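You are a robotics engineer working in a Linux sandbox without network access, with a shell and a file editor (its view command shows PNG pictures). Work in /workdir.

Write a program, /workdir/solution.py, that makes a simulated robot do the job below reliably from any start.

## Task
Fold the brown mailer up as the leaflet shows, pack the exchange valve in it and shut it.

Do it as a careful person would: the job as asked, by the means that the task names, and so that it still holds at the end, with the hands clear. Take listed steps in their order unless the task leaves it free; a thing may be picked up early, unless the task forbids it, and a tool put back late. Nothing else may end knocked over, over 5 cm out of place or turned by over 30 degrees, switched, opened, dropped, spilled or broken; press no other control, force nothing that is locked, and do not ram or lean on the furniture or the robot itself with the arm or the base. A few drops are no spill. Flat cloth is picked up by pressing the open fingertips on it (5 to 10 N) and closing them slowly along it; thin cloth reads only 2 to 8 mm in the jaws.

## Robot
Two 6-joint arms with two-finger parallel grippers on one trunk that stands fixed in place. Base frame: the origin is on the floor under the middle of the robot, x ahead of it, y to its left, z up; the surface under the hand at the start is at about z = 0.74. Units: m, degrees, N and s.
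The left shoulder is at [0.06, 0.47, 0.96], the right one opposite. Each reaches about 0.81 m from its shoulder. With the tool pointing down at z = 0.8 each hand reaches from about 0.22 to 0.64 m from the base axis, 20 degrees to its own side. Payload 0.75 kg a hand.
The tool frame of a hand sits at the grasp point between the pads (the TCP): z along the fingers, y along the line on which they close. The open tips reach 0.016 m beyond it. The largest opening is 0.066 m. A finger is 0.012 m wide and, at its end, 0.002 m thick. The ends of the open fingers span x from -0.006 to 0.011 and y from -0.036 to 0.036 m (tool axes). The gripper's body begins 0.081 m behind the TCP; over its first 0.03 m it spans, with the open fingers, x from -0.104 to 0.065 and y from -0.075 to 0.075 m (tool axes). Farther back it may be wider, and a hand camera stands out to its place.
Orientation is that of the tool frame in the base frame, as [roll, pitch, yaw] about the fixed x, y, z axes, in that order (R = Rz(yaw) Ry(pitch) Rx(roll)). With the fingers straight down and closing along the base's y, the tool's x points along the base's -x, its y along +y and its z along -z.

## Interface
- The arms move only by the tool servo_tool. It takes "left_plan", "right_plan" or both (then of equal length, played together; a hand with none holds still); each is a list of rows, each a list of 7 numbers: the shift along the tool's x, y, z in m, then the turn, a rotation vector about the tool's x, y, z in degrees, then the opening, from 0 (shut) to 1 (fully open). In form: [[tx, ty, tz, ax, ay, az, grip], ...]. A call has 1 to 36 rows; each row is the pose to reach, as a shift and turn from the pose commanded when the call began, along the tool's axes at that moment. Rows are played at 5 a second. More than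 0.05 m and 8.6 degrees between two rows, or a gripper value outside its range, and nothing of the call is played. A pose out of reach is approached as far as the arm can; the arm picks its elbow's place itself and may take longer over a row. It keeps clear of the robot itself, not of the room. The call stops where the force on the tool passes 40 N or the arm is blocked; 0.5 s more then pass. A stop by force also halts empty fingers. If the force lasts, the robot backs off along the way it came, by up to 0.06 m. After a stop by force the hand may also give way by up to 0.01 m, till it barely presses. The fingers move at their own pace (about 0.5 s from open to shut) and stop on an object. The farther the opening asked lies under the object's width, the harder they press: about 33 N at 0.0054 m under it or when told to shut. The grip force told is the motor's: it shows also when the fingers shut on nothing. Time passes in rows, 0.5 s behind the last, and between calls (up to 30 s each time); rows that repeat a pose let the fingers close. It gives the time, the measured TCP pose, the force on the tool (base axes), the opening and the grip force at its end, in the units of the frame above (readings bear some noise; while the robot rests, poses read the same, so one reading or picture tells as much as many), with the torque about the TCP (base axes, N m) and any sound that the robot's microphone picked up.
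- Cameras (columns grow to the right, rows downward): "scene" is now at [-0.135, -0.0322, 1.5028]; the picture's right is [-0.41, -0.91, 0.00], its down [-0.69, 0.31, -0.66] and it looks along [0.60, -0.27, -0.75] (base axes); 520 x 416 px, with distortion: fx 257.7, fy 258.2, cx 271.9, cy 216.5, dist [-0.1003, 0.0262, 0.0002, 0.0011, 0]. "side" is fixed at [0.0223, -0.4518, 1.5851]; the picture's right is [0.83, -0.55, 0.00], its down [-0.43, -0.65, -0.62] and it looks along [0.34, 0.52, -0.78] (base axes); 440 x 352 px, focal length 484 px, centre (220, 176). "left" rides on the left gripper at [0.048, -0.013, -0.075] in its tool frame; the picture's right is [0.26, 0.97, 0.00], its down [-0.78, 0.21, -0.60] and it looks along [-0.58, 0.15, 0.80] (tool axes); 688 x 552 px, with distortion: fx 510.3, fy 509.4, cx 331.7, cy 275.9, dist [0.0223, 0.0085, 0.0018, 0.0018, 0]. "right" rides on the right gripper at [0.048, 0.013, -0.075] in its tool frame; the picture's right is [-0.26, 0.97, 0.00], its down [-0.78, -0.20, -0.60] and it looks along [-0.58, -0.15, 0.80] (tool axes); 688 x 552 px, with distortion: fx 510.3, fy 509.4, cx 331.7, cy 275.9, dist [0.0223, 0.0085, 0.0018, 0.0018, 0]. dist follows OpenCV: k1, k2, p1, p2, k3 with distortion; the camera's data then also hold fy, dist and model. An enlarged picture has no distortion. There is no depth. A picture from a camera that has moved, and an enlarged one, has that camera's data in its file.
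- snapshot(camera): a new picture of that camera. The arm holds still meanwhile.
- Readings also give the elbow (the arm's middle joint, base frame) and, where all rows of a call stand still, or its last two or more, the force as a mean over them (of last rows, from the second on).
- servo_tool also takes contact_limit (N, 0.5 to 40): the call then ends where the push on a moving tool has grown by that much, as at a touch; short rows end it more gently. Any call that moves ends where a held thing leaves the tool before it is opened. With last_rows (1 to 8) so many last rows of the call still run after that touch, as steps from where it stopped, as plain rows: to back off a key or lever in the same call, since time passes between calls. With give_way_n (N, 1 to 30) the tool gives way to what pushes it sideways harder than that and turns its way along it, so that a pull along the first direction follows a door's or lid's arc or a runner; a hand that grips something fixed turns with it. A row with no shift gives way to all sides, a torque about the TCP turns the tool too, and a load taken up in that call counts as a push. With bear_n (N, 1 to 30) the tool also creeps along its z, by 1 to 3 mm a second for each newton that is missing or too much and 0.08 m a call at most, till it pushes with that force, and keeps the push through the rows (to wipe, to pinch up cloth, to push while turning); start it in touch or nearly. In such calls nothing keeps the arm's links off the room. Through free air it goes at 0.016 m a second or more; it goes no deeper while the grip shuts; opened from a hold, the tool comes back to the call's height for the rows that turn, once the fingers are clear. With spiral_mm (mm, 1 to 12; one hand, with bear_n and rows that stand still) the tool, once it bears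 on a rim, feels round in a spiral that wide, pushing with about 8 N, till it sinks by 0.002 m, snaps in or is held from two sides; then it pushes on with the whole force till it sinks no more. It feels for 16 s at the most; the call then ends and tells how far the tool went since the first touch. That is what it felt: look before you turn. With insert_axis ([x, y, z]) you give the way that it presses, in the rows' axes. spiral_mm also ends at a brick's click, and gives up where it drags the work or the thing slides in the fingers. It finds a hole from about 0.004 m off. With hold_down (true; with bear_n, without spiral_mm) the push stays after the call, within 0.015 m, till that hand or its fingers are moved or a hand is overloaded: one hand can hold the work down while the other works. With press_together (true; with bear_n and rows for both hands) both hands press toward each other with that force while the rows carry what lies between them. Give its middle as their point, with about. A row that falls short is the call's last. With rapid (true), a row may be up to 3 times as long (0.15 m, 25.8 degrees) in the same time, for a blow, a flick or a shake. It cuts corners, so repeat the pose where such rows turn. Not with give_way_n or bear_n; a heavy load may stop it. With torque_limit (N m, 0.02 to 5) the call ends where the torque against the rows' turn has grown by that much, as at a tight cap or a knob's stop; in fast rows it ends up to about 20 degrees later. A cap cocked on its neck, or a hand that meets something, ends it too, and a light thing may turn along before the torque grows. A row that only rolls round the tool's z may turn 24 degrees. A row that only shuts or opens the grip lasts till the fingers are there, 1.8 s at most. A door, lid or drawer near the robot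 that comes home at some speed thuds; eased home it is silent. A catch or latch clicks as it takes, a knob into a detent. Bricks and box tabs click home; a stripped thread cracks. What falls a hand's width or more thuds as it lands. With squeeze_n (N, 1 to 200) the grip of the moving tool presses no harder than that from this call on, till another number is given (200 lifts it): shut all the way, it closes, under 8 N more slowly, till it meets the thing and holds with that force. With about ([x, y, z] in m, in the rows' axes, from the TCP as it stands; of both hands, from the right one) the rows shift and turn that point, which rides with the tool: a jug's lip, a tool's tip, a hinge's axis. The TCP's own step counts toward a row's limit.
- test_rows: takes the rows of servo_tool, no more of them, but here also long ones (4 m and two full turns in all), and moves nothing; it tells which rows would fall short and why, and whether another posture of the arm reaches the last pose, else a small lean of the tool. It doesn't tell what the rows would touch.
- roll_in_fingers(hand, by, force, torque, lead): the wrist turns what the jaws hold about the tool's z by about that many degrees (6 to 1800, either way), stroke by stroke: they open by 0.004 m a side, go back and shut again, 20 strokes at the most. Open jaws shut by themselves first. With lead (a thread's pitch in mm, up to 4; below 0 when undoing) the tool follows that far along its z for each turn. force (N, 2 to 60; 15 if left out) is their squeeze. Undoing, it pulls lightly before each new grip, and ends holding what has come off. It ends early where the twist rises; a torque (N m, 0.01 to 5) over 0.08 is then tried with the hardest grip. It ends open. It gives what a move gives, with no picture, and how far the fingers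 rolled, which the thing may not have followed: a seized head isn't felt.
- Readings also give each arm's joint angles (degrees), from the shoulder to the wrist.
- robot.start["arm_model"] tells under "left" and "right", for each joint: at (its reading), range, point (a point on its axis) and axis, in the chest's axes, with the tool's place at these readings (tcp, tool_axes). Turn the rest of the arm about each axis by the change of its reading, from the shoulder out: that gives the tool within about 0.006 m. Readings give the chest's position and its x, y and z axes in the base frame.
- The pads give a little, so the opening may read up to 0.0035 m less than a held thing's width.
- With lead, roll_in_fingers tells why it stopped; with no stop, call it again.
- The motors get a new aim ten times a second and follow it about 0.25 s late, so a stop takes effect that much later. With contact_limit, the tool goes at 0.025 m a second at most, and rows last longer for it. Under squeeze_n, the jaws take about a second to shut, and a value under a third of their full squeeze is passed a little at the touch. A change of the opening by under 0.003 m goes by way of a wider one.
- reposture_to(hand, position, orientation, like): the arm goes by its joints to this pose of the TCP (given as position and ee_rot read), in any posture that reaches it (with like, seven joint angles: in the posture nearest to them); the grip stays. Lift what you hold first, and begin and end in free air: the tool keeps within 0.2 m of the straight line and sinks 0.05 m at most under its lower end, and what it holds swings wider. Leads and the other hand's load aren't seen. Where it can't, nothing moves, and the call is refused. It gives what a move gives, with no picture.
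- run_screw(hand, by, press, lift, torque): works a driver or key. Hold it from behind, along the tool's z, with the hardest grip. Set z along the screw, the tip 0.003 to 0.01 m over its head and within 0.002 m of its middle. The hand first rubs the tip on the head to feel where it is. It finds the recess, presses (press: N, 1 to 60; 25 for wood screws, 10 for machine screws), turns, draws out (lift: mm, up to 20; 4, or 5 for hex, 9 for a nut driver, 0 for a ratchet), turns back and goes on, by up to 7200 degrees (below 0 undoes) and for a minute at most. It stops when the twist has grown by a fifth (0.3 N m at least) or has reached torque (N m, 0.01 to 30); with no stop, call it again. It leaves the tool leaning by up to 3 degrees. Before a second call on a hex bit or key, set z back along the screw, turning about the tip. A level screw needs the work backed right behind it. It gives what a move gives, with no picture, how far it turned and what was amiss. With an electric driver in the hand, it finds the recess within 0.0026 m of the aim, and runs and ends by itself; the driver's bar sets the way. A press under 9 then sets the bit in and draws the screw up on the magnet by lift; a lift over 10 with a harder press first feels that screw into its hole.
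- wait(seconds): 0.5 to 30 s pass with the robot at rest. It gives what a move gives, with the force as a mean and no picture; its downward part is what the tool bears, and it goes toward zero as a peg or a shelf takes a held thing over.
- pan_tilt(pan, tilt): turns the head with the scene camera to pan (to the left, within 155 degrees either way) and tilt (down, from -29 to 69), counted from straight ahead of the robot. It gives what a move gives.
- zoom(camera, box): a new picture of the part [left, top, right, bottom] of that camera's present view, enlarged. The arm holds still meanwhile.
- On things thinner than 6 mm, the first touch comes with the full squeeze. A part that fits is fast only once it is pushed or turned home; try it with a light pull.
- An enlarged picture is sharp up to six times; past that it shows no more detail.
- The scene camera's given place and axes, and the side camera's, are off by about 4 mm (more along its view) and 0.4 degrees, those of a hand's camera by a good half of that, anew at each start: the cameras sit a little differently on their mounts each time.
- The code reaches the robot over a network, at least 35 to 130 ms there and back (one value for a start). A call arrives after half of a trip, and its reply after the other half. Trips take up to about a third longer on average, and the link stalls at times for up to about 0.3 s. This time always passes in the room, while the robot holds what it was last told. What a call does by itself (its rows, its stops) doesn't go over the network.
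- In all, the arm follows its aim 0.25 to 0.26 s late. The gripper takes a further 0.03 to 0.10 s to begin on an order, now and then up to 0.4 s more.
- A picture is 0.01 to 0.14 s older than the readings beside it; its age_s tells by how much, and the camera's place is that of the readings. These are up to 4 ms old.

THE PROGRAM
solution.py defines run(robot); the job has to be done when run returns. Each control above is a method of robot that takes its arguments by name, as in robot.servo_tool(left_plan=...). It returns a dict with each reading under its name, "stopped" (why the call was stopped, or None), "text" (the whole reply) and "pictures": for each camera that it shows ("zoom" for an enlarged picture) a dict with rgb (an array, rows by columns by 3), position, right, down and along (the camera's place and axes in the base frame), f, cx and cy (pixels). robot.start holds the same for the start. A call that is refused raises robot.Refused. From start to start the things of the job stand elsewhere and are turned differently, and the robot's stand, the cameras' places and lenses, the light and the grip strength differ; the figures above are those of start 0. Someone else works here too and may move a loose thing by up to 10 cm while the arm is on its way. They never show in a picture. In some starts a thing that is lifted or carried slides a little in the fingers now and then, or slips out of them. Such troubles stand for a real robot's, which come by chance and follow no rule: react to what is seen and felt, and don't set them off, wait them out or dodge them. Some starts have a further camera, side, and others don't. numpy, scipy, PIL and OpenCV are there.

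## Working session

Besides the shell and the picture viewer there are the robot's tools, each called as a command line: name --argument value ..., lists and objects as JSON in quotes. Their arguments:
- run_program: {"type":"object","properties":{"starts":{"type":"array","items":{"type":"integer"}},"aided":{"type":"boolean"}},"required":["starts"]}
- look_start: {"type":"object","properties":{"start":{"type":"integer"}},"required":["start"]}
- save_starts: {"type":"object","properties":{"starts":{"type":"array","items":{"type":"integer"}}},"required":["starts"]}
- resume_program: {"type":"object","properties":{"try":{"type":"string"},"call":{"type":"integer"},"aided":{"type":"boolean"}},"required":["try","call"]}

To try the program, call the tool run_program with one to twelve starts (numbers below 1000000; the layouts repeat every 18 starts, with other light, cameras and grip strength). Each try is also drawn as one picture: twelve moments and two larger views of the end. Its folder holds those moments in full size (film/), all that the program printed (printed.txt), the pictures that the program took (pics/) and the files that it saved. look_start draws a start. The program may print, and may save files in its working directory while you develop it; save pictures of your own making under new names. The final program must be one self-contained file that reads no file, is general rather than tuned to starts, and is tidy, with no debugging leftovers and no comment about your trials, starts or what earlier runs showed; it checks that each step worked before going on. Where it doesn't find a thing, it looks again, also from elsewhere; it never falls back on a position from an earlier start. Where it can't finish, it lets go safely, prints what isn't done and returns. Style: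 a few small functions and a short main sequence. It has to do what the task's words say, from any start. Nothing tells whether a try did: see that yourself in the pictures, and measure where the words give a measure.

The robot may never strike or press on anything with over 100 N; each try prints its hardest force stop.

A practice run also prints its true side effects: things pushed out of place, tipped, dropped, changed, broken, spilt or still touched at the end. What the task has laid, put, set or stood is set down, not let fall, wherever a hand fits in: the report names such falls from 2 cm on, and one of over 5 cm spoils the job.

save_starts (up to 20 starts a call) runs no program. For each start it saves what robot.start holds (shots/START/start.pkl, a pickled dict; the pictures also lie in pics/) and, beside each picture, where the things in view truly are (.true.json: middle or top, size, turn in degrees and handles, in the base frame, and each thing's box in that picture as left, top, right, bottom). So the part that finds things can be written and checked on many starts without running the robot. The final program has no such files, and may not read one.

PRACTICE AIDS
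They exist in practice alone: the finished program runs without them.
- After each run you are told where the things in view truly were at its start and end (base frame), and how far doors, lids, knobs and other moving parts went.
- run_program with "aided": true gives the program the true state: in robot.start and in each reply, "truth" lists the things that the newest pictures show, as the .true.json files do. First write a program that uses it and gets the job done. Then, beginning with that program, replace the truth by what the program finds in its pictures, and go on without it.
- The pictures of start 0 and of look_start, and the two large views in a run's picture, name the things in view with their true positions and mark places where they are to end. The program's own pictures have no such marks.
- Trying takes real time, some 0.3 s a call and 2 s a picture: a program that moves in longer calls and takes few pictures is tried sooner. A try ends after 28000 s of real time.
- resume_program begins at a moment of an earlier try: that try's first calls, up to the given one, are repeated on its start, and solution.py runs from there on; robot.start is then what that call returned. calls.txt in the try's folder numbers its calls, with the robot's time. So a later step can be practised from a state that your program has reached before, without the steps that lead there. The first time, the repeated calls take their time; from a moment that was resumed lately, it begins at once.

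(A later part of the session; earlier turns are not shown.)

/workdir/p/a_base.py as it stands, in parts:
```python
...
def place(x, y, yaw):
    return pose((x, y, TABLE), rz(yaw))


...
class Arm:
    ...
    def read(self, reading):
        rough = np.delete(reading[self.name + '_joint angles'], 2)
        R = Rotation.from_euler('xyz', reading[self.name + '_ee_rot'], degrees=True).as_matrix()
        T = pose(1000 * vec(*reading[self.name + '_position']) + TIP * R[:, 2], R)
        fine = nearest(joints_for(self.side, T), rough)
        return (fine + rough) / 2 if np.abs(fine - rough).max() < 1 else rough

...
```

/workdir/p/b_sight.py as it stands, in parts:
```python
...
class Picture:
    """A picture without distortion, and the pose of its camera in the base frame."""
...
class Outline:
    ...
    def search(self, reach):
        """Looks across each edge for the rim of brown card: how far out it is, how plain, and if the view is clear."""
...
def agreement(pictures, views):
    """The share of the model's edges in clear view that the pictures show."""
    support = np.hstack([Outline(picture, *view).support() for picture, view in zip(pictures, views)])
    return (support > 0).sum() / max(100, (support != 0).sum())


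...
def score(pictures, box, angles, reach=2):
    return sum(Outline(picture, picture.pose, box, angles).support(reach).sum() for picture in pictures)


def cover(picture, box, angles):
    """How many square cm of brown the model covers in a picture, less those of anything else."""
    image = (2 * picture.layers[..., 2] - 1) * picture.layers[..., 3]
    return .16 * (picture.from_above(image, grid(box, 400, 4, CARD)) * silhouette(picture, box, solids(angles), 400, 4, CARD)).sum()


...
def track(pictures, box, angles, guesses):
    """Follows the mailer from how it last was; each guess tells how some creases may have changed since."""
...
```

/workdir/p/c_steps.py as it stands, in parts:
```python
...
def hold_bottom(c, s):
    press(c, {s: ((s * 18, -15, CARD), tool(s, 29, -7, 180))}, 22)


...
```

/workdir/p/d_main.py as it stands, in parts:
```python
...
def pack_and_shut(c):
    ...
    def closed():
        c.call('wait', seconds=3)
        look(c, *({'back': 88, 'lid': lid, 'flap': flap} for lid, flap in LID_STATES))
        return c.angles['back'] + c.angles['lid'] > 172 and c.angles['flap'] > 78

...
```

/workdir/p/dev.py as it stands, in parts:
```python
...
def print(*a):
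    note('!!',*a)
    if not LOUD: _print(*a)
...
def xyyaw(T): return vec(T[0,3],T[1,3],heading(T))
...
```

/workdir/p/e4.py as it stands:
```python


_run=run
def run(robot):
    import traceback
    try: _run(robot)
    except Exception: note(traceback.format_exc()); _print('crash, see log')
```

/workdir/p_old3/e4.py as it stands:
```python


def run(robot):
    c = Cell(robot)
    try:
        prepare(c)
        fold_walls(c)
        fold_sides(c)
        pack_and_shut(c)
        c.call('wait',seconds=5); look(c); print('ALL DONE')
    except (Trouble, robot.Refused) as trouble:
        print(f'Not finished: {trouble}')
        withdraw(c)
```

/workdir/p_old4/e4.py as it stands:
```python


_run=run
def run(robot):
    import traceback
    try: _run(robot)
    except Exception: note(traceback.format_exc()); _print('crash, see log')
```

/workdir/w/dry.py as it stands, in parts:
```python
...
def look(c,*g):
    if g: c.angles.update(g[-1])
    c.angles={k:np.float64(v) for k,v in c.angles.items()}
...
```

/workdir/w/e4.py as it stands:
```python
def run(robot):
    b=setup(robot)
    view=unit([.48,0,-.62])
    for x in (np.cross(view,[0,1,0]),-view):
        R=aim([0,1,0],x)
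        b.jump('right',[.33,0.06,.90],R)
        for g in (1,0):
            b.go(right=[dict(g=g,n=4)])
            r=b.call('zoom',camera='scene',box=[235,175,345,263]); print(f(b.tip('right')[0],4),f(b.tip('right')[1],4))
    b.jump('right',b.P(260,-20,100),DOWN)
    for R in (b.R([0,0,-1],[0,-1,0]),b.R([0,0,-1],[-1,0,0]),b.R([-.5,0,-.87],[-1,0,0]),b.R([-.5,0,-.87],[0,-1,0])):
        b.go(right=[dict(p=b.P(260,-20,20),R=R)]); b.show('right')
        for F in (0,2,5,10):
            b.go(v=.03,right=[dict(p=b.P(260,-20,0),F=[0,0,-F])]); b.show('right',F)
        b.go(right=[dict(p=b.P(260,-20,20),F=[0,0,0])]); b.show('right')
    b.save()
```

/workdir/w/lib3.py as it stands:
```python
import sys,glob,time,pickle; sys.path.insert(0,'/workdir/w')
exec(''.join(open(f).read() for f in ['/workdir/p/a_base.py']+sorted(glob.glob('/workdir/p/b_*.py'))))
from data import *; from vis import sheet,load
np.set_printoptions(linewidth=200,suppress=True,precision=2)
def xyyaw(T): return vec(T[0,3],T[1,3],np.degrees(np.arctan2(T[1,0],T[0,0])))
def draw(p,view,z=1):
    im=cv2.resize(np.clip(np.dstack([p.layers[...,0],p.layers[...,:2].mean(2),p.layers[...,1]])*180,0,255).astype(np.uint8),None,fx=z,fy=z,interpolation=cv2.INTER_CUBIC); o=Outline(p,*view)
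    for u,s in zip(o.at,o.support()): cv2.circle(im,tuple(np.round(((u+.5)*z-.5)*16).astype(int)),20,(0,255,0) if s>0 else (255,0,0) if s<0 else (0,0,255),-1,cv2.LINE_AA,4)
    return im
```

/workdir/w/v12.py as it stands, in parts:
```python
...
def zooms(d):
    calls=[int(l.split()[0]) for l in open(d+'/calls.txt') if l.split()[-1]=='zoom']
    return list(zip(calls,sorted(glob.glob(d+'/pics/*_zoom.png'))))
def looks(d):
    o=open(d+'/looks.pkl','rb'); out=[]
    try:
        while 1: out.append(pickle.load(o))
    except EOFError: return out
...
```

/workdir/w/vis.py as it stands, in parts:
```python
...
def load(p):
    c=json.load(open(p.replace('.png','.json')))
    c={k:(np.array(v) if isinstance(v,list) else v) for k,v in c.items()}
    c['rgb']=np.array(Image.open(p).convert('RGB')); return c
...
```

```bash
cd /workdir; cat > w/v14.py <<'E'
# re-run chosen looks with given guesses: v14.py rundir:call:kind ...
from v12 import *
SH=lambda k:k if isinstance(k,str) else 'LR'[k[1]>0]+''.join(w[0] for w in k[0].split())
LID_STATES=eval(re.search(r'LID_STATES = (.*)',open('/workdir/p/d_main.py').read())[1])
def combos(ang,goals):
    before,usual={n:ang[n] for n in goals},goals
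    partly=[{**usual,n:before[n]} for n in goals if usual[n]>before[n]+30]
    return [before,usual]+partly[:2*(len(partly)>1)]
ims=[]
for a in sys.argv[1:]:
    d,n,kind=a.split(':'); d='/workdir/runs/'+d; n=int(n); Z=dict(zooms(d)); L=[l for l in looks(d) if l['n']==n][0]
    p=Picture(load(Z[n]),L['head']); box,ang=L['before']; T=L['true'][1]; t=time.process_time()
    G={'lid':lambda:[{'back':88,'lid':l,'flap':f} for l,f in LID_STATES],'same':lambda:L['guesses'] or [{}],
       'earsL':lambda:combos(ang,{('back ear',-1):82,('front ear',-1):88,'back':82,'front':79}),
       'earsR':lambda:combos(ang,{('back ear',1):82,('front ear',1):88,'back':82,'front':79}),
       'back':lambda:combos(ang,{'back':88,('wing',-1):2,('back ear',1):-28,('back ear',-1):-28}),
       'front':lambda:combos(ang,{'front':88,('front ear',1):-12,('front ear',-1):-12})}[kind]()
    if os.environ.get('ALL'):
        for g in G:
            b,a_=track([p],box,ang,[g]); print('   ',{SH(k):(round(v),round(a_[k])) for k,v in g.items()},'score %.0f cover %.0f'%(score([p],b,a_),cover(p,b,a_)))
    b,a_=track([p],box,ang,G)
    print(a,np.round(xyyaw(np.linalg.inv(b)@L['W']@place(*L['true'][0])),1),'q%.2f'%agreement([p],[(p.pose,b,a_)]),' '.join('%s %d/%d'%(SH(k),a_[k],T[k]) for k in T if abs(a_[k]-T[k])>6 or k in G[-1]),'t%.1f'%(time.process_time()-t))
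    ims.append(draw(p,(p.pose,b,a_)))
w=[cv2.resize(i,(640,512)) for i in ims[:6]]; w+=[w[0]*0]*(-len(w)%2)
cv2.imwrite('/tmp/o.png',np.vstack([np.hstack(w[i:i+2]) for i in range(0,len(w),2)])[...,::-1])
E
cd w; ALL=1 python v14.py 068_start13:133:earsL 068_start1:373:lid 068_start1:386:lid 068_start13:360:lid 2>&1 | cut -c1-200
```

```text
    {'Lbe': (-18, -44), 'Lfe': (-14, 7), 'back': (89, 87), 'front': (92, 91)} score 511 cover 1199
    {'Lbe': (82, 77), 'Lfe': (88, 81), 'back': (82, 87), 'front': (79, 91)} score 517 cover 1209
    {'Lbe': (-18, -45), 'Lfe': (88, 81), 'back': (82, 87), 'front': (79, 91)} score 472 cover 1200
    {'Lbe': (82, 77), 'Lfe': (-14, 7), 'back': (82, 87), 'front': (79, 91)} score 555 cover 1209
068_start13:133:earsL [-0.6  0.5  0. ] q0.96 front 91/88 back 86/87 Lfe 6/6 Lbe 76/80 t3.5
    {'back': (88, 96), 'lid': (3, 22), 'flap': (55, 69)} score 403 cover 289
    {'back': (88, 106), 'lid': (22, 28), 'flap': (57, 55)} score 356 cover 195
    {'back': (88, 81), 'lid': (42, 43), 'flap': (58, 59)} score 412 cover 299
    {'back': (88, 72), 'lid': (62, 54), 'flap': (58, 57)} score 420 cover 300
    {'back': (88, 68), 'lid': (82, 59), 'flap': (58, 62)} score 427 cover 290
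    {'back': (88, 109), 'lid': (76, 62), 'flap': (98, 101)} score 290 cover 197
    {'back': (88, 91), 'lid': (91, 92), 'flap': (89, 86)} score 291 cover 242
068_start1:373:lid [ 1.2  1.7 -0.4] q0.83 back 72/91 lid 54/30 flap 57/60 Rt 95/86 t5.6
    {'back': (88, 125), 'lid': (3, 25), 'flap': (55, 54)} score 108 cover 230
    {'back': (88, 102), 'lid': (22, 36), 'flap': (57, 85)} score 389 cover 335
    {'back': (88, 98), 'lid': (42, 42), 'flap': (58, 87)} score 419 cover 343
    {'back': (88, 91), 'lid': (62, 52), 'flap': (58, 63)} score 420 cover 354
    {'back': (88, 91), 'lid': (82, 83), 'flap': (58, 63)} score 332 cover 353
    {'back': (88, 92), 'lid': (76, 81), 'flap': (98, 118)} score 372 cover 354
    {'back': (88, 88), 'lid': (91, 86), 'flap': (89, 84)} score 329 cover 347
068_start1:386:lid [ 1.4  0.8 -0.6] q0.89 back 90/91 lid 51/81 flap 63/62 Rt 94/86 t5.9
    {'back': (88, 106), 'lid': (3, 24), 'flap': (55, 70)} score 326 cover 280
    {'back': (88, 97), 'lid': (22, 38), 'flap': (57, 58)} score 423 cover 301
    {'back': (88, 90), 'lid': (42, 48), 'flap': (58, 56)} score 451 cover 304
    {'back': (88, 90), 'lid': (62, 49), 'flap': (58, 55)} score 457 cover 301
    {'back': (88, 90), 'lid': (82, 54), 'flap': (58, 39)} score 275 cover 303
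    {'back': (88, 90), 'lid': (76, 91), 'flap': (98, 118)} score 336 cover 299
    {'back': (88, 90), 'lid': (91, 74), 'flap': (89, 110)} score 344 cover 299
068_start13:360:lid [-0.7  2.7  0.1] q0.90 back 89/91 lid 48/47 flap 55/56 Lbe 96/89 Lt 98/91 Li 81/87 Rbe 95/89 t5.8
```

View /tmp/o.png

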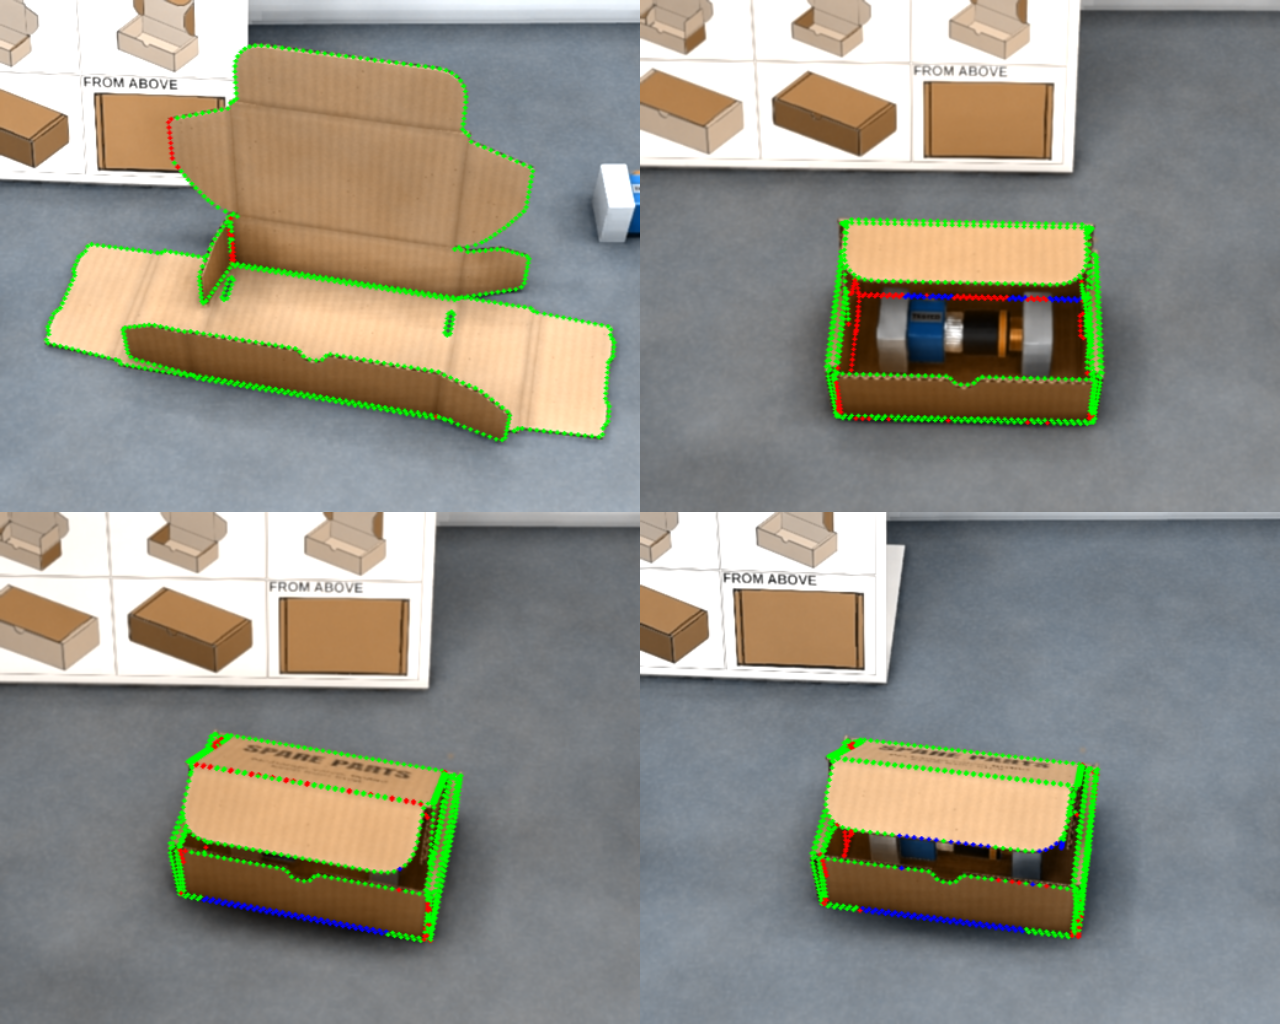

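```bash
cd /workdir; python - <<'E'
def sub(fn,a,b):
    s=open(fn).read(); assert s.count(a)==1,(fn,a,s.count(a)); open(fn,'w').write(s.replace(a,b))
M='p/d_main.py'
sub(M,"        look(c, *({'back': 88, 'lid': lid, 'flap': flap} for lid, flap in LID_STATES))","        c.angles['back'] = 90\n        look(c, *({'lid': lid, 'flap': flap} for lid, flap in LID_STATES))")
sub(M,"c.angles['back'] + c.angles['lid'] > 172","c.angles['lid'] > 83")
E
(python w/dry.py 3 2>&1 | sed -E 's/ (R|L)?(back ear|top|inner|outer|lid|flap|wing|back|front|front ear) [0-9]+@[^ ]*//g' | grep -E "TROUBLE|Error|Trace|slab|hand|table|shut" | cut -c1-150) & (ST="(48,57)" LID="(392,0,-92)" python w/dry.py 13 shut | cut -c1-90; ST="(76,98)" LID="(392,0,-92)" python w/dry.py 13 shut | cut -c1-90); wait; ./mk p/e4.py
```

```text
shut the lid 1 N q1<59 q3 47..57 q4 68..84 q5 -128..-112 step 6 back 1@[55,65,45] lid 0@[5
shut the lid -1 N q1<38 q3 -80..2 q4 35..52 q5 -68..38 step 11 flap 0@[10,-30,118] lid 2@[
shut the lid 1 N q1<62 q3 47..56 q4 71..84 q5 -128..-109 step 7 
shut the lid -1 N q1<37 q3 -23..2 q4 35..45 q5 -68..-12 step 7 lid 0@[10,-55,58] flap 1@[1
fold the back wall up -1 F q1<56 q3 -124..-69 q4 -84..-55 q5 -41..159 step 9 leaflet 3@[-106,182,15] table 4@[-106,182,15]
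lift the front wall 1 N q1<58 q3 -94..13 q4 36..83 q5 -44..60 step 8 slab 31@[40,-75,47]
roll_side left3 -1 N q1<49 q3 -6..19 q4 47..82 q5 -160..-38 step 7 hand 10@[-95,-32,11]
roll_side left4 -1 N q1<49 q3 -6..19 q4 47..82 q5 -158..-38 step 7 hand 10@[-95,-32,11]
roll_side right3 1 N q1<49 q3 -6..19 q4 47..82 q5 -160..-38 step 7 hand 10@[95,-32,11]
roll_side right4 1 N q1<49 q3 -6..19 q4 47..82 q5 -158..-38 step 7 hand 10@[95,-32,11]
shut the lid 1 N q1<58 q3 47..57 q4 68..85 q5 -128..-112 step 6
shut the lid -1 N q1<41 q3 -80..2 q4 36..71 q5 -67..37 step 11
```

```bash
cd /workdir; sed -i 's/((s \* 18, -15, CARD)/((s * 22, -15, CARD)/' p/c_steps.py; ./mk p/e4.py
```

```text
(no output)
```

run_program --starts '[3,7,8,10,15,17]' --aided true

```text
start 3: the program ran to its end; ended at 651 s after 235 calls; force stops 8, the hardest at 43 N; side effects: none; picture: runs/069_start3/film.png
truly, at the start (base frame, m): brown mailer middle [0.3, 0.086, 0.741], turned -120.0 degrees; exchange valve middle [0.3, -0.204, 0.763], turned -70.0 degrees; brown mailer inside top [0.304, 0.084, 0.743], turned -120.0 degrees; brown mailer right back ear middle [0.316, -0.062, 0.741], turned to 0.0 degrees (shut 90.0, open 0.0); brown mailer right lid wing middle [0.399, -0.095, 0.741], turned to 0.0 degrees (shut 90.0, open 0.0); brown mailer right inner wall middle [0.205, -0.08, 0.741], turned to 0.0 degrees (shut 90.0, open 0.0); brown mailer right wall top middle [0.221, -0.053, 0.741], turned to 0.0 degrees (shut 90.0, open 0.0); brown mailer right outer wall middle [0.237, -0.024, 0.741], turned to -0.0 degrees (shut 90.0, open 0.0); brown mailer lid middle [0.452, 0.0, 0.741], turned to -0.0 degrees (shut 90.0, open 0.0); brown mailer back wall middle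 [0.377, 0.043, 0.741], turned to -0.0 degrees (shut 90.0, open 0.0); brown mailer tuck flap middle [0.524, -0.041, 0.741], turned to -0.0 degrees (shut 90.0, open 0.0); brown mailer left front ear middle [0.285, 0.234, 0.741], turned to -0.0 degrees (shut 90.0, open 0.0); brown mailer left outer wall middle [0.363, 0.197, 0.741], turned to -0.0 degrees (shut 90.0, open 0.0); brown mailer left wall top middle [0.379, 0.225, 0.741], turned to 0.0 degrees (shut 90.0, open 0.0); brown mailer front wall middle [0.224, 0.13, 0.741], turned to 0.0 degrees (shut 90.0, open 0.0); brown mailer left inner wall middle [0.395, 0.253, 0.741], turned to 0.0 degrees (shut 90.0, open 0.0)
truly, at the end (base frame, m): brown mailer middle [0.429, 0.006, 0.741], turned -91.0 degrees; exchange valve middle [0.573, -0.292, 0.763], turned -90.0 degrees; brown mailer inside top [0.433, 0.005, 0.743], turned -91.0 degrees; brown mailer left lid wing middle [0.496, 0.112, 0.858], turned to 3.5 degrees (shut 90.0, open 0.0); brown mailer right lid wing middle [0.493, -0.104, 0.858], turned to 0.1 degrees (shut 90.0, open 0.0); brown mailer left inner wall middle [0.433, 0.197, 0.742], turned to 0.1 degrees (shut 90.0, open 0.0); brown mailer right inner wall middle [0.425, -0.186, 0.742], turned to 0.1 degrees (shut 90.0, open 0.0); brown mailer left wall top middle [0.433, 0.165, 0.742], turned to 0.1 degrees (shut 90.0, open 0.0); brown mailer right wall top middle [0.426, -0.154, 0.742], turned to 0.1 degrees (shut 90.0, open 0.0); brown mailer left front ear middle [0.387, 0.112, 0.775], turned to 66.6 degrees (shut 90.0, open 0.0); brown mailer right front ear middle [0.353, -0.113, 0.766], turned to -14.3 degrees (shut 90.0, open 0.0); brown mailer left outer wall middle [0.432, 0.133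, 0.742], turned to 0.3 degrees (shut 90.0, open 0.0); brown mailer left back ear middle [0.468, 0.105, 0.772], turned to 78.7 degrees (shut 90.0, open 0.0); brown mailer right outer wall middle [0.426, -0.122, 0.742], turned to 0.0 degrees (shut 90.0, open 0.0); brown mailer right back ear middle [0.463, -0.095, 0.772], turned to 79.6 degrees (shut 90.0, open 0.0); brown mailer tuck flap middle [0.496, 0.004, 0.939], turned to 0.1 degrees (shut 90.0, open 0.0)
truly, parts that move: brown mailer right back ear turns from 90 (shut) to 0 (open) degrees: 0 at the start, -48.4 to 136.5 on the way, 79.6 at the end; brown mailer right lid wing turns from 90 (shut) to 0 (open) degrees: 0 at the start, 0 to 0.1 on the way, 0.1 at the end; brown mailer right inner wall turns from 90 (shut) to 0 (open) degrees: 0 at the start, -0.1 to 0.2 on the way, 0.1 at the end; brown mailer right wall top turns from 90 (shut) to 0 (open) degrees: 0 at the start, -0.1 to 0.2 on the way, 0.1 at the end; brown mailer right outer wall turns from 90 (shut) to 0 (open) degrees: -0 at the start, -0 to 0.9 on the way, 0 at the end; brown mailer lid turns from 90 (shut) to 0 (open) degrees: -0 at the start, -1.1 to 16.2 on the way, 5.3 at the end; brown mailer back wall turns from 90 (shut) to 0 (open) degrees: -0 at the start, -0 to 153.3 on the way, 83.9 at the end; brown mailer tuck flap turns from 90 (shut) to 0 (open) degrees: -0 at the start, -0 to 0.1 on the way, 0.1 at the end
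fold the left ears in: a move was stopped (stopped in row 33 (right hand): the force on the tool passed its limit at 40 N (the readings are from after the stop); the commanded pose is now the measured one)
fold the right ears in: a move was stopped (stopped in row 17 (right hand): the force on the tool passed its limit at 40 N (the readings are from after the stop); the commanded pose is now the measured one)
fold the right ears in: a move was stopped (stopped in row 17 (right hand): the force on the tool passed its limit at 43 N (the readings are from after the stop); the commanded pose is now the measured one)
fold the right ears in: a move was stopped (stopped in row 18 (right hand): the force on the tool passed its limit at 42 N (the readings are from after the stop); the commanded pose is now the measured one)
fold the right ears in: a move was stopped (stopped in row 18 (right hand): the force on the tool passed its limit at 40 N (the readings are from after the stop); the commanded pose is now the measured one)
fold the right ears in: a move was stopped (stopped in row 18 (right hand): the force on the tool passed its limit at 41 N (the readings are from after the stop); the commanded pose is now the measured one)
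fold the right ears in: a move was stopped (stopped in row 18 (right hand): the force on the tool passed its limit at 42 N (the readings are from after the stop); the commanded pose is now the measured one)
Not finished: could not fold the right ears in

start 7: the program ran to its end; ended at 1135 s after 360 calls; force stops 2, the hardest at 40 N; side effects: none; picture: runs/069_start7/film.png
truly, at the start (base frame, m): brown mailer middle [0.283, 0.228, 0.741], turned -122.0 degrees; exchange valve middle [0.423, -0.093, 0.763], turned 27.0 degrees; brown mailer inside top [0.287, 0.226, 0.743], turned -122.0 degrees; brown mailer right back ear middle [0.293, 0.079, 0.741], turned to 0.0 degrees (shut 90.0, open 0.0); brown mailer right lid wing middle [0.375, 0.043, 0.741], turned to 0.0 degrees (shut 90.0, open 0.0); brown mailer left front ear middle [0.274, 0.376, 0.741], turned to -0.0 degrees (shut 90.0, open 0.0); brown mailer left outer wall middle [0.351, 0.336, 0.741], turned to -0.0 degrees (shut 90.0, open 0.0); brown mailer left wall top middle [0.368, 0.363, 0.741], turned to 0.0 degrees (shut 90.0, open 0.0); brown mailer right inner wall middle [0.182, 0.065, 0.741], turned to 0.0 degrees (shut 90.0, open 0.0); brown mailer right wall top middle [0.198, 0.092, 0.741], turned to 0.0 degrees (shut 90.0, open 0.0); brown mailer left inner wall middle [0.385, 0.39, 0.741], turned to 0.0 degrees (shut 90.0, open 0.0); brown mailer right outer wall middle [0.216, 0.12, 0.741], turned to -0.0 degrees (shut 90.0, open 0.0); brown mailer front wall middle [0.209, 0.274, 0.741], turned to 0.0 degrees (shut 90.0, open 0.0); brown mailer left back ear middle [0.421, 0.284, 0.741], turned to 0.0 degrees (shut 90.0, open 0.0); brown mailer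 back wall middle [0.358, 0.181, 0.741], turned to -0.0 degrees (shut 90.0, open 0.0); brown mailer lid middle [0.431, 0.135, 0.741], turned to -0.0 degrees (shut 90.0, open 0.0)
truly, at the end (base frame, m): brown mailer middle [0.402, -0.007, 0.741], turned -92.0 degrees; exchange valve middle [0.409, -0.008, 0.766], turned 88.0 degrees; brown mailer inside top [0.406, -0.007, 0.743], turned -92.0 degrees; brown mailer left wall top middle [0.405, 0.088, 0.8], turned to 83.0 degrees (shut 90.0, open 0.0); brown mailer right wall top middle [0.4, -0.102, 0.8], turned to 86.7 degrees (shut 90.0, open 0.0); brown mailer left outer wall middle [0.405, 0.091, 0.771], turned to 89.6 degrees (shut 90.0, open 0.0); brown mailer left front ear middle [0.371, 0.089, 0.77], turned to 89.5 degrees (shut 90.0, open 0.0); brown mailer right outer wall middle [0.399, -0.106, 0.771], turned to 89.5 degrees (shut 90.0, open 0.0); brown mailer left inner wall middle [0.404, 0.084, 0.772], turned to 96.2 degrees (shut 90.0, open 0.0); brown mailer left lid wing middle [0.404, 0.079, 0.776], turned to 91.1 degrees (shut 90.0, open 0.0); brown mailer right inner wall middle [0.4, -0.099, 0.771], turned to 92.6 degrees (shut 90.0, open 0.0); brown mailer left back ear middle [0.437, 0.087, 0.769], turned to 89.5 degrees (shut 90.0, open 0.0); brown mailer right lid wing middle [0.4, -0.094, 0.776], turned to 90.1 degrees (shut 90.0, open 0.0); brown mailer right back ear middle [0.432, -0.103, 0.769], turned to 89.5 degrees (shut 90.0, open 0.0); brown mailer lid middle [0.402, -0.007, 0.797], turned to 91.2 degrees (shut 90.0, open 0.0); brown mailer front wall middle [0.343, -0.006, 0.77], turned to 89.0 degrees (shut 90.0, open 0.0)
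truly, parts that move: brown mailer right back ear turns from 90 (shut) to 0 (open) degrees: 0 at the start, -60.8 to 136.4 on the way, 89.5 at the end; brown mailer right lid wing turns from 90 (shut) to 0 (open) degrees: 0 at the start, 0 to 157.2 on the way, 90.1 at the end; brown mailer left front ear turns from 90 (shut) to 0 (open) degrees: -0 at the start, -28.2 to 132.2 on the way, 89.5 at the end; brown mailer left outer wall turns from 90 (shut) to 0 (open) degrees: -0 at the start, -0.1 to 90.7 on the way, 89.6 at the end; brown mailer left wall top turns from 90 (shut) to 0 (open) degrees: 0 at the start, -0.2 to 84.6 on the way, 83 at the end; brown mailer right inner wall turns from 90 (shut) to 0 (open) degrees: 0 at the start, -0.1 to 108.4 on the way, 92.6 at the end; brown mailer right wall top turns from 90 (shut) to 0 (open) degrees: 0 at the start, -1.6 to 98.9 on the way, 86.7 at the end; brown mailer left inner wall turns from 90 (shut) to 0 (open) degrees: 0 at the start, 0 to 110.6 on the way, 96.2 at the end
fold the left ears in: a move was stopped (stopped in row 33 (right hand): the force on the tool passed its limit at 40 N (the readings are from after the stop); the commanded pose is now the measured one)
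roll the left side into its slots: a move was stopped (stopped in row 4 (right hand): the force on the tool passed its limit at 40 N (the readings are from after the stop); the commanded pose is now the measured one)
ALL DONE

start 8: the program ran to its end; ended at 1201 s after 374 calls; force stops 3, the hardest at 40 N; side effects: none; picture: runs/069_start8/film.png
truly, at the start (base frame, m): brown mailer middle [0.372, 0.148, 0.741], turned -87.0 degrees; exchange valve middle [0.345, -0.143, 0.763], turned 45.0 degrees; brown mailer inside top [0.376, 0.149, 0.743], turned -87.0 degrees; brown mailer right inner wall middle [0.383, -0.043, 0.741], turned to 0.0 degrees (shut 90.0, open 0.0); brown mailer right wall top middle [0.381, -0.011, 0.741], turned to 0.0 degrees (shut 90.0, open 0.0); brown mailer right outer wall middle [0.379, 0.021, 0.741], turned to -0.0 degrees (shut 90.0, open 0.0); brown mailer right front ear middle [0.293, 0.022, 0.741], turned to -0.0 degrees (shut 90.0, open 0.0); brown mailer left outer wall middle [0.364, 0.276, 0.741], turned to -0.0 degrees (shut 90.0, open 0.0); brown mailer left wall top middle [0.362, 0.308, 0.741], turned to 0.0 degrees (shut 90.0, open 0.0); brown mailer left front ear middle [0.278, 0.264, 0.741], turned to -0.0 degrees (shut 90.0, open 0.0); brown mailer left back ear middle [0.451, 0.274, 0.741], turned to 0.0 degrees (shut 90.0, open 0.0); brown mailer front wall middle [0.284, 0.143, 0.741], turned to 0.0 degrees (shut 90.0, open 0.0); brown mailer back wall middle [0.46, 0.154, 0.741], turned to -0.0 degrees (shut 90.0, open 0.0); brown mailer right back ear middle [0.466, 0.033, 0.741], turned to 0.0 degrees (shut 90.0, open 0.0); brown mailer left inner wall middle [0.36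, 0.34, 0.741], turned to 0.0 degrees (shut 90.0, open 0.0); brown mailer left lid wing middle [0.541, 0.267, 0.741], turned to 0.0 degrees (shut 90.0, open 0.0)
truly, at the end (base frame, m): brown mailer middle [0.403, 0.001, 0.741], turned -91.0 degrees; exchange valve middle [0.406, 0.003, 0.766], turned 88.0 degrees; brown mailer inside top [0.407, 0.001, 0.743], turned -91.0 degrees; brown mailer left wall top middle [0.404, 0.097, 0.8], turned to 88.7 degrees (shut 90.0, open 0.0); brown mailer right wall top middle [0.402, -0.094, 0.8], turned to 87.2 degrees (shut 90.0, open 0.0); brown mailer left outer wall middle [0.404, 0.1, 0.771], turned to 89.5 degrees (shut 90.0, open 0.0); brown mailer left front ear middle [0.371, 0.097, 0.77], turned to 89.5 degrees (shut 90.0, open 0.0); brown mailer right outer wall middle [0.402, -0.097, 0.771], turned to 89.5 degrees (shut 90.0, open 0.0); brown mailer left inner wall middle [0.404, 0.093, 0.771], turned to 90.6 degrees (shut 90.0, open 0.0); brown mailer left lid wing middle [0.404, 0.088, 0.776], turned to 91.3 degrees (shut 90.0, open 0.0); brown mailer right front ear middle [0.369, -0.093, 0.77], turned to 89.5 degrees (shut 90.0, open 0.0); brown mailer right inner wall middle [0.402, -0.09, 0.771], turned to 92.1 degrees (shut 90.0, open 0.0); brown mailer right lid wing middle [0.403, -0.085, 0.776], turned to 92.4 degrees (shut 90.0, open 0.0); brown mailer left back ear middle [0.436, 0.096, 0.769], turned to 89.5 degrees (shut 90.0, open 0.0); brown mailer right back ear middle [0.435, -0.094, 0.769], turned to 89.5 degrees (shut 90.0, open 0.0); brown mailer lid middle [0.404, 0.001, 0.797], turned to 91.4 degrees (shut 90.0, open 0.0)
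truly, parts that move: brown mailer right inner wall turns from 90 (shut) to 0 (open) degrees: 0 at the start, 0 to 107.7 on the way, 92.1 at the end; brown mailer right wall top turns from 90 (shut) to 0 (open) degrees: 0 at the start, -0.2 to 98.9 on the way, 87.2 at the end; brown mailer right outer wall turns from 90 (shut) to 0 (open) degrees: -0 at the start, -0 to 90.5 on the way, 89.5 at the end; brown mailer right front ear turns from 90 (shut) to 0 (open) degrees: -0 at the start, -31.5 to 147.3 on the way, 89.5 at the end; brown mailer left outer wall turns from 90 (shut) to 0 (open) degrees: -0 at the start, -0 to 90.5 on the way, 89.5 at the end; brown mailer left wall top turns from 90 (shut) to 0 (open) degrees: 0 at the start, 0 to 98.9 on the way, 88.7 at the end; brown mailer left front ear turns from 90 (shut) to 0 (open) degrees: -0 at the start, -31.5 to 147.3 on the way, 89.5 at the end; brown mailer left back ear turns from 90 (shut) to 0 (open) degrees: 0 at the start, -57.6 to 135.9 on the way, 89.5 at the end
fold the left ears in: a move was stopped (stopped in row 33 (right hand): the force on the tool passed its limit at 40 N (the readings are from after the stop); the commanded pose is now the measured one)
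roll the left side into its slots: a move was stopped (stopped in row 4 (right hand): the force on the tool passed its limit at 40 N (the readings are from after the stop); the commanded pose is now the measured one)
roll the left side into its slots: a move was stopped (stopped in row 4 (right hand): the force on the tool passed its limit at 40 N (the readings are from after the stop); the commanded pose is now the measured one)
ALL DONE

start 10: the program ran to its end; ended at 667 s after 222 calls; force stops 0; side effects: none; picture: runs/069_start10/film.png
truly, at the start (base frame, m): brown mailer middle [0.323, -0.024, 0.741], turned -101.0 degrees; exchange valve middle [0.445, -0.252, 0.763], turned 21.0 degrees; brown mailer inside top [0.327, -0.025, 0.743], turned -101.0 degrees; brown mailer left outer wall middle [0.348, 0.101, 0.741], turned to -0.0 degrees (shut 90.0, open 0.0); brown mailer left wall top middle [0.354, 0.132, 0.741], turned to 0.0 degrees (shut 90.0, open 0.0); brown mailer left front ear middle [0.262, 0.111, 0.741], turned to -0.0 degrees (shut 90.0, open 0.0); brown mailer left inner wall middle [0.361, 0.164, 0.741], turned to 0.0 degrees (shut 90.0, open 0.0); brown mailer left back ear middle [0.432, 0.077, 0.741], turned to 0.0 degrees (shut 90.0, open 0.0); brown mailer front wall middle [0.237, -0.007, 0.741], turned to 0.0 degrees (shut 90.0, open 0.0); brown mailer back wall middle [0.409, -0.042, 0.741], turned to -0.0 degrees (shut 90.0, open 0.0); brown mailer right inner wall middle [0.285, -0.212, 0.741], turned to 0.0 degrees (shut 90.0, open 0.0); brown mailer left lid wing middle [0.516, 0.047, 0.741], turned to 0.0 degrees (shut 90.0, open 0.0); brown mailer right lid wing middle [0.474, -0.165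, 0.741], turned to 0.0 degrees (shut 90.0, open 0.0); brown mailer right back ear middle [0.384, -0.16, 0.741], turned to 0.0 degrees (shut 90.0, open 0.0); brown mailer right wall top middle [0.291, -0.181, 0.741], turned to 0.0 degrees (shut 90.0, open 0.0); brown mailer lid middle [0.494, -0.059, 0.741], turned to -0.0 degrees (shut 90.0, open 0.0)
truly, at the end (base frame, m): brown mailer middle [0.434, 0.026, 0.741], turned -100.0 degrees; exchange valve middle [0.573, -0.294, 0.763], turned 89.0 degrees; brown mailer inside top [0.438, 0.026, 0.743], turned -100.0 degrees; brown mailer left lid wing middle [0.517, 0.122, 0.858], turned to 4.0 degrees (shut 90.0, open 0.0); brown mailer left wall top middle [0.45, 0.12, 0.8], turned to 74.5 degrees (shut 90.0, open 0.0); brown mailer right lid wing middle [0.482, -0.092, 0.858], turned to 0.1 degrees (shut 90.0, open 0.0); brown mailer left front ear middle [0.414, 0.126, 0.772], turned to 89.5 degrees (shut 90.0, open 0.0); brown mailer right inner wall middle [0.401, -0.162, 0.743], turned to 1.1 degrees (shut 90.0, open 0.0); brown mailer left outer wall middle [0.45, 0.123, 0.771], turned to 89.7 degrees (shut 90.0, open 0.0); brown mailer left inner wall middle [0.449, 0.117, 0.773], turned to 104.5 degrees (shut 90.0, open 0.0); brown mailer left back ear middle [0.485, 0.114, 0.771], turned to 89.5 degrees (shut 90.0, open 0.0); brown mailer right wall top middle [0.406, -0.131, 0.742], turned to 1.1 degrees (shut 90.0, open 0.0); brown mailer tuck flap middle [0.506, 0.014, 0.939], turned to 0.1 degrees (shut 90.0, open 0.0); brown mailer right outer wall middle [0.412, -0.099, 0.742], turned to 0.1 degrees (shut 90.0, open 0.0); brown mailer right back ear middle [0.452, -0.077, 0.771], turned to 80.5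 degrees (shut 90.0, open 0.0); brown mailer right front ear middle [0.381, -0.063, 0.772], turned to 85.4 degrees (shut 90.0, open 0.0)
truly, parts that move: brown mailer left outer wall turns from 90 (shut) to 0 (open) degrees: -0 at the start, -3.1 to 90.6 on the way, 89.7 at the end; brown mailer left wall top turns from 90 (shut) to 0 (open) degrees: 0 at the start, -0.1 to 78.6 on the way, 74.5 at the end; brown mailer left front ear turns from 90 (shut) to 0 (open) degrees: -0 at the start, -27.8 to 131.7 on the way, 89.5 at the end; brown mailer left inner wall turns from 90 (shut) to 0 (open) degrees: 0 at the start, 0 to 110 on the way, 104.5 at the end; brown mailer left back ear turns from 90 (shut) to 0 (open) degrees: 0 at the start, -59.5 to 134.8 on the way, 89.5 at the end; brown mailer front wall turns from 90 (shut) to 0 (open) degrees: 0 at the start, 0 to 148.3 on the way, 83.5 at the end; brown mailer back wall turns from 90 (shut) to 0 (open) degrees: -0 at the start, -0 to 156.4 on the way, 85.3 at the end; brown mailer right inner wall turns from 90 (shut) to 0 (open) degrees: 0 at the start, -0.1 to 1.1 on the way, 1.1 at the end
roll the left side into its slots: a move was stopped (stopped in row 5 (left hand): the arm was blocked (hand on something outside); the commanded pose is now the measured one)
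Not finished: a move was stopped (stopped in row 10 (left hand): the arm was blocked (hand on something outside); the commanded pose is now the measured one)

start 15: the program ran to its end; ended at 1023 s after 328 calls; force stops 5, the hardest at 44 N; side effects: none; picture: runs/069_start15/film.png
truly, at the start (base frame, m): brown mailer middle [0.295, 0.089, 0.741], turned -109.0 degrees; exchange valve middle [0.386, -0.307, 0.763], turned 80.0 degrees; brown mailer inside top [0.299, 0.087, 0.743], turned -109.0 degrees; brown mailer back wall middle [0.378, 0.06, 0.741], turned to -0.0 degrees (shut 90.0, open 0.0); brown mailer left outer wall middle [0.336, 0.209, 0.741], turned to -0.0 degrees (shut 90.0, open 0.0); brown mailer left back ear middle [0.416, 0.176, 0.741], turned to 0.0 degrees (shut 90.0, open 0.0); brown mailer front wall middle [0.212, 0.117, 0.741], turned to 0.0 degrees (shut 90.0, open 0.0); brown mailer left wall top middle [0.346, 0.24, 0.741], turned to 0.0 degrees (shut 90.0, open 0.0); brown mailer lid middle [0.46, 0.033, 0.741], turned to -0.0 degrees (shut 90.0, open 0.0); brown mailer left front ear middle [0.251, 0.231, 0.741], turned to -0.0 degrees (shut 90.0, open 0.0); brown mailer right back ear middle [0.338, -0.054, 0.741], turned to 0.0 degrees (shut 90.0, open 0.0); brown mailer right outer wall middle [0.254, -0.032, 0.741], turned to -0.0 degrees (shut 90.0, open 0.0); brown mailer left lid wing middle [0.496, 0.135, 0.741], turned to 0.0 degrees (shut 90.0, open 0.0); brown mailer left inner wall middle [0.356, 0.27, 0.741], turned to 0.0 degrees (shut 90.0, open 0.0); brown mailer right wall top middle [0.244, -0.063, 0.741], turned to 0.0 degrees (shut 90.0, open 0.0); brown mailer right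 lid wing middle [0.427, -0.07, 0.741], turned to 0.0 degrees (shut 90.0, open 0.0)
truly, at the end (base frame, m): brown mailer middle [0.441, 0.005, 0.741], turned -96.0 degrees; exchange valve middle [0.577, -0.29, 0.763], turned 90.0 degrees; brown mailer inside top [0.445, 0.004, 0.743], turned -96.0 degrees; brown mailer left lid wing middle [0.513, 0.106, 0.858], turned to 4.0 degrees (shut 90.0, open 0.0); brown mailer right lid wing middle [0.493, -0.109, 0.858], turned to 0.0 degrees (shut 90.0, open 0.0); brown mailer left wall top middle [0.455, 0.141, 0.789], turned to 15.3 degrees (shut 90.0, open 0.0); brown mailer left inner wall middle [0.452, 0.118, 0.807], turned to 82.8 degrees (shut 90.0, open 0.0); brown mailer right inner wall middle [0.423, -0.186, 0.742], turned to -0.0 degrees (shut 90.0, open 0.0); brown mailer right wall top middle [0.426, -0.155, 0.742], turned to -0.1 degrees (shut 90.0, open 0.0); brown mailer left outer wall middle [0.453, 0.121, 0.764], turned to 50.2 degrees (shut 90.0, open 0.0); brown mailer left front ear middle [0.417, 0.104, 0.77], turned to 85.8 degrees (shut 90.0, open 0.0); brown mailer right outer wall middle [0.429, -0.122, 0.742], turned to 0.1 degrees (shut 90.0, open 0.0); brown mailer right front ear middle [0.399, -0.089, 0.77], turned to 85.6 degrees (shut 90.0, open 0.0); brown mailer right back ear middle [0.466, -0.098, 0.77], turned to 79.7 degrees (shut 90.0, open 0.0); brown mailer left back ear middle [0.485, 0.098, 0.77], turned to 84.8 degrees (shut 90.0, open 0.0); brown mailer tuck flap middle [0.505, -0.002, 0.94], turned to 0.1 degrees (shut 90.0, open 0.0)
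truly, parts that move: brown mailer back wall turns from 90 (shut) to 0 (open) degrees: -0 at the start, -0 to 157.2 on the way, 87.9 at the end; brown mailer left outer wall turns from 90 (shut) to 0 (open) degrees: -0 at the start, -3.3 to 90.6 on the way, 50.2 at the end; brown mailer left back ear turns from 90 (shut) to 0 (open) degrees: 0 at the start, -61.8 to 136.3 on the way, 84.8 at the end; brown mailer front wall turns from 90 (shut) to 0 (open) degrees: 0 at the start, 0 to 150.6 on the way, 88.9 at the end; brown mailer left wall top turns from 90 (shut) to 0 (open) degrees: 0 at the start, -0.1 to 63.4 on the way, 15.3 at the end; brown mailer lid turns from 90 (shut) to 0 (open) degrees: -0 at the start, -12.8 to 14.7 on the way, 1.3 at the end; brown mailer left front ear turns from 90 (shut) to 0 (open) degrees: -0 at the start, -37.3 to 122.2 on the way, 85.8 at the end; brown mailer right back ear turns from 90 (shut) to 0 (open) degrees: 0 at the start, -61.8 to 137.3 on the way, 79.7 at the end
fold the left ears in: a move was stopped (stopped in row 33 (right hand): the force on the tool passed its limit at 40 N (the readings are from after the stop); the commanded pose is now the measured one)
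fold the right ears in: a move was stopped (stopped in row 17 (right hand): the force on the tool passed its limit at 40 N (the readings are from after the stop); the commanded pose is now the measured one)
roll the left side into its slots: a move was stopped (stopped in row 4 (right hand): the force on the tool passed its limit at 40 N (the readings are from after the stop); the commanded pose is now the measured one)
roll the left side into its slots: a move was stopped (stopped in row 9 (left hand): the force on the tool passed its limit at 44 N (the readings are from after the stop); the commanded pose is now the measured one)
roll the left side into its slots: the left hand has missed its grip
Not finished: could not roll the left side into its slots

start 17: the program ran to its end; ended at 969 s after 304 calls; force stops 3, the hardest at 43 N; side effects: none; picture: runs/069_start17/film.png
truly, at the start (base frame, m): brown mailer middle [0.281, 0.025, 0.741], turned -84.0 degrees; exchange valve middle [0.452, -0.28, 0.763], turned -82.0 degrees; brown mailer inside top [0.285, 0.026, 0.743], turned -84.0 degrees; brown mailer right inner wall middle [0.301, -0.165, 0.741], turned to 0.0 degrees (shut 90.0, open 0.0); brown mailer right wall top middle [0.297, -0.134, 0.741], turned to 0.0 degrees (shut 90.0, open 0.0); brown mailer right back ear middle [0.38, -0.086, 0.741], turned to 0.0 degrees (shut 90.0, open 0.0); brown mailer right outer wall middle [0.294, -0.102, 0.741], turned to -0.0 degrees (shut 90.0, open 0.0); brown mailer right lid wing middle [0.467, -0.064, 0.741], turned to 0.0 degrees (shut 90.0, open 0.0); brown mailer left outer wall middle [0.268, 0.152, 0.741], turned to -0.0 degrees (shut 90.0, open 0.0); brown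 mailer right front ear middle [0.207, -0.104, 0.741], turned to -0.0 degrees (shut 90.0, open 0.0); brown mailer left wall top middle [0.264, 0.184, 0.741], turned to 0.0 degrees (shut 90.0, open 0.0); brown mailer left back ear middle [0.355, 0.155, 0.741], turned to 0.0 degrees (shut 90.0, open 0.0); brown mailer left front ear middle [0.182, 0.137, 0.741], turned to -0.0 degrees (shut 90.0, open 0.0); brown mailer back wall middle [0.369, 0.034, 0.741], turned to -0.0 degrees (shut 90.0, open 0.0); brown mailer front wall middle [0.194, 0.016, 0.741], turned to 0.0 degrees (shut 90.0, open 0.0); brown mailer left inner wall middle [0.261, 0.216, 0.741], turned to 0.0 degrees (shut 90.0, open 0.0)
truly, at the end (base frame, m): brown mailer middle [0.429, 0.003, 0.741], turned -94.0 degrees; exchange valve middle [0.578, -0.294, 0.763], turned -90.0 degrees; brown mailer inside top [0.433, 0.003, 0.743], turned -94.0 degrees; brown mailer left lid wing middle [0.495, 0.107, 0.858], turned to 4.0 degrees (shut 90.0, open 0.0); brown mailer right lid wing middle [0.483, -0.109, 0.858], turned to 0.0 degrees (shut 90.0, open 0.0); brown mailer left wall top middle [0.438, 0.138, 0.79], turned to 29.1 degrees (shut 90.0, open 0.0); brown mailer right inner wall middle [0.418, -0.188, 0.742], turned to 0.0 degrees (shut 90.0, open 0.0); brown mailer left inner wall middle [0.436, 0.112, 0.803], turned to 80.4 degrees (shut 90.0, open 0.0); brown mailer right wall top middle [0.42, -0.157, 0.742], turned to -0.0 degrees (shut 90.0, open 0.0); brown mailer left outer wall middle [0.436, 0.119, 0.764], turned to 51.2 degrees (shut 90.0, open 0.0); brown mailer right front ear middle [0.389, -0.092, 0.771], turned to 84.1 degrees (shut 90.0, open 0.0); brown mailer left front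 ear middle [0.401, 0.102, 0.771], turned to 84.2 degrees (shut 90.0, open 0.0); brown mailer right outer wall middle [0.422, -0.124, 0.742], turned to 0.2 degrees (shut 90.0, open 0.0); brown mailer right back ear middle [0.457, -0.098, 0.77], turned to 80.7 degrees (shut 90.0, open 0.0); brown mailer left back ear middle [0.469, 0.097, 0.77], turned to 86.1 degrees (shut 90.0, open 0.0); brown mailer tuck flap middle [0.491, -0.001, 0.94], turned to 0.1 degrees (shut 90.0, open 0.0)
truly, parts that move: brown mailer right inner wall turns from 90 (shut) to 0 (open) degrees: 0 at the start, 0 to 0.2 on the way, 0 at the end; brown mailer right wall top turns from 90 (shut) to 0 (open) degrees: 0 at the start, -0.1 to 0.1 on the way, -0 at the end; brown mailer right back ear turns from 90 (shut) to 0 (open) degrees: 0 at the start, -58.6 to 138.8 on the way, 80.7 at the end; brown mailer right outer wall turns from 90 (shut) to 0 (open) degrees: -0 at the start, -0 to 1.1 on the way, 0.2 at the end; brown mailer right lid wing turns from 90 (shut) to 0 (open) degrees: 0 at the start, 0 to 0.1 on the way, 0 at the end; brown mailer left outer wall turns from 90 (shut) to 0 (open) degrees: -0 at the start, -3.2 to 90.6 on the way, 51.2 at the end; brown mailer right front ear turns from 90 (shut) to 0 (open) degrees: -0 at the start, -30.5 to 144.5 on the way, 84.1 at the end; brown mailer left wall top turns from 90 (shut) to 0 (open) degrees: 0 at the start, -0.3 to 63.1 on the way, 29.1 at the end
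fold the left ears in: a move was stopped (stopped in row 33 (right hand): the force on the tool passed its limit at 40 N (the readings are from after the stop); the commanded pose is now the measured one)
roll the left side into its slots: a move was stopped (stopped in row 3 (right hand): the force on the tool passed its limit at 40 N (the readings are from after the stop); the commanded pose is now the measured one)
roll the left side into its slots: a move was stopped (stopped in row 10 (left hand): the force on the tool passed its limit at 43 N (the readings are from after the stop); the commanded pose is now the measured one)
roll the left side into its slots: the left hand has missed its grip
Not finished: could not roll the left side into its slots
```

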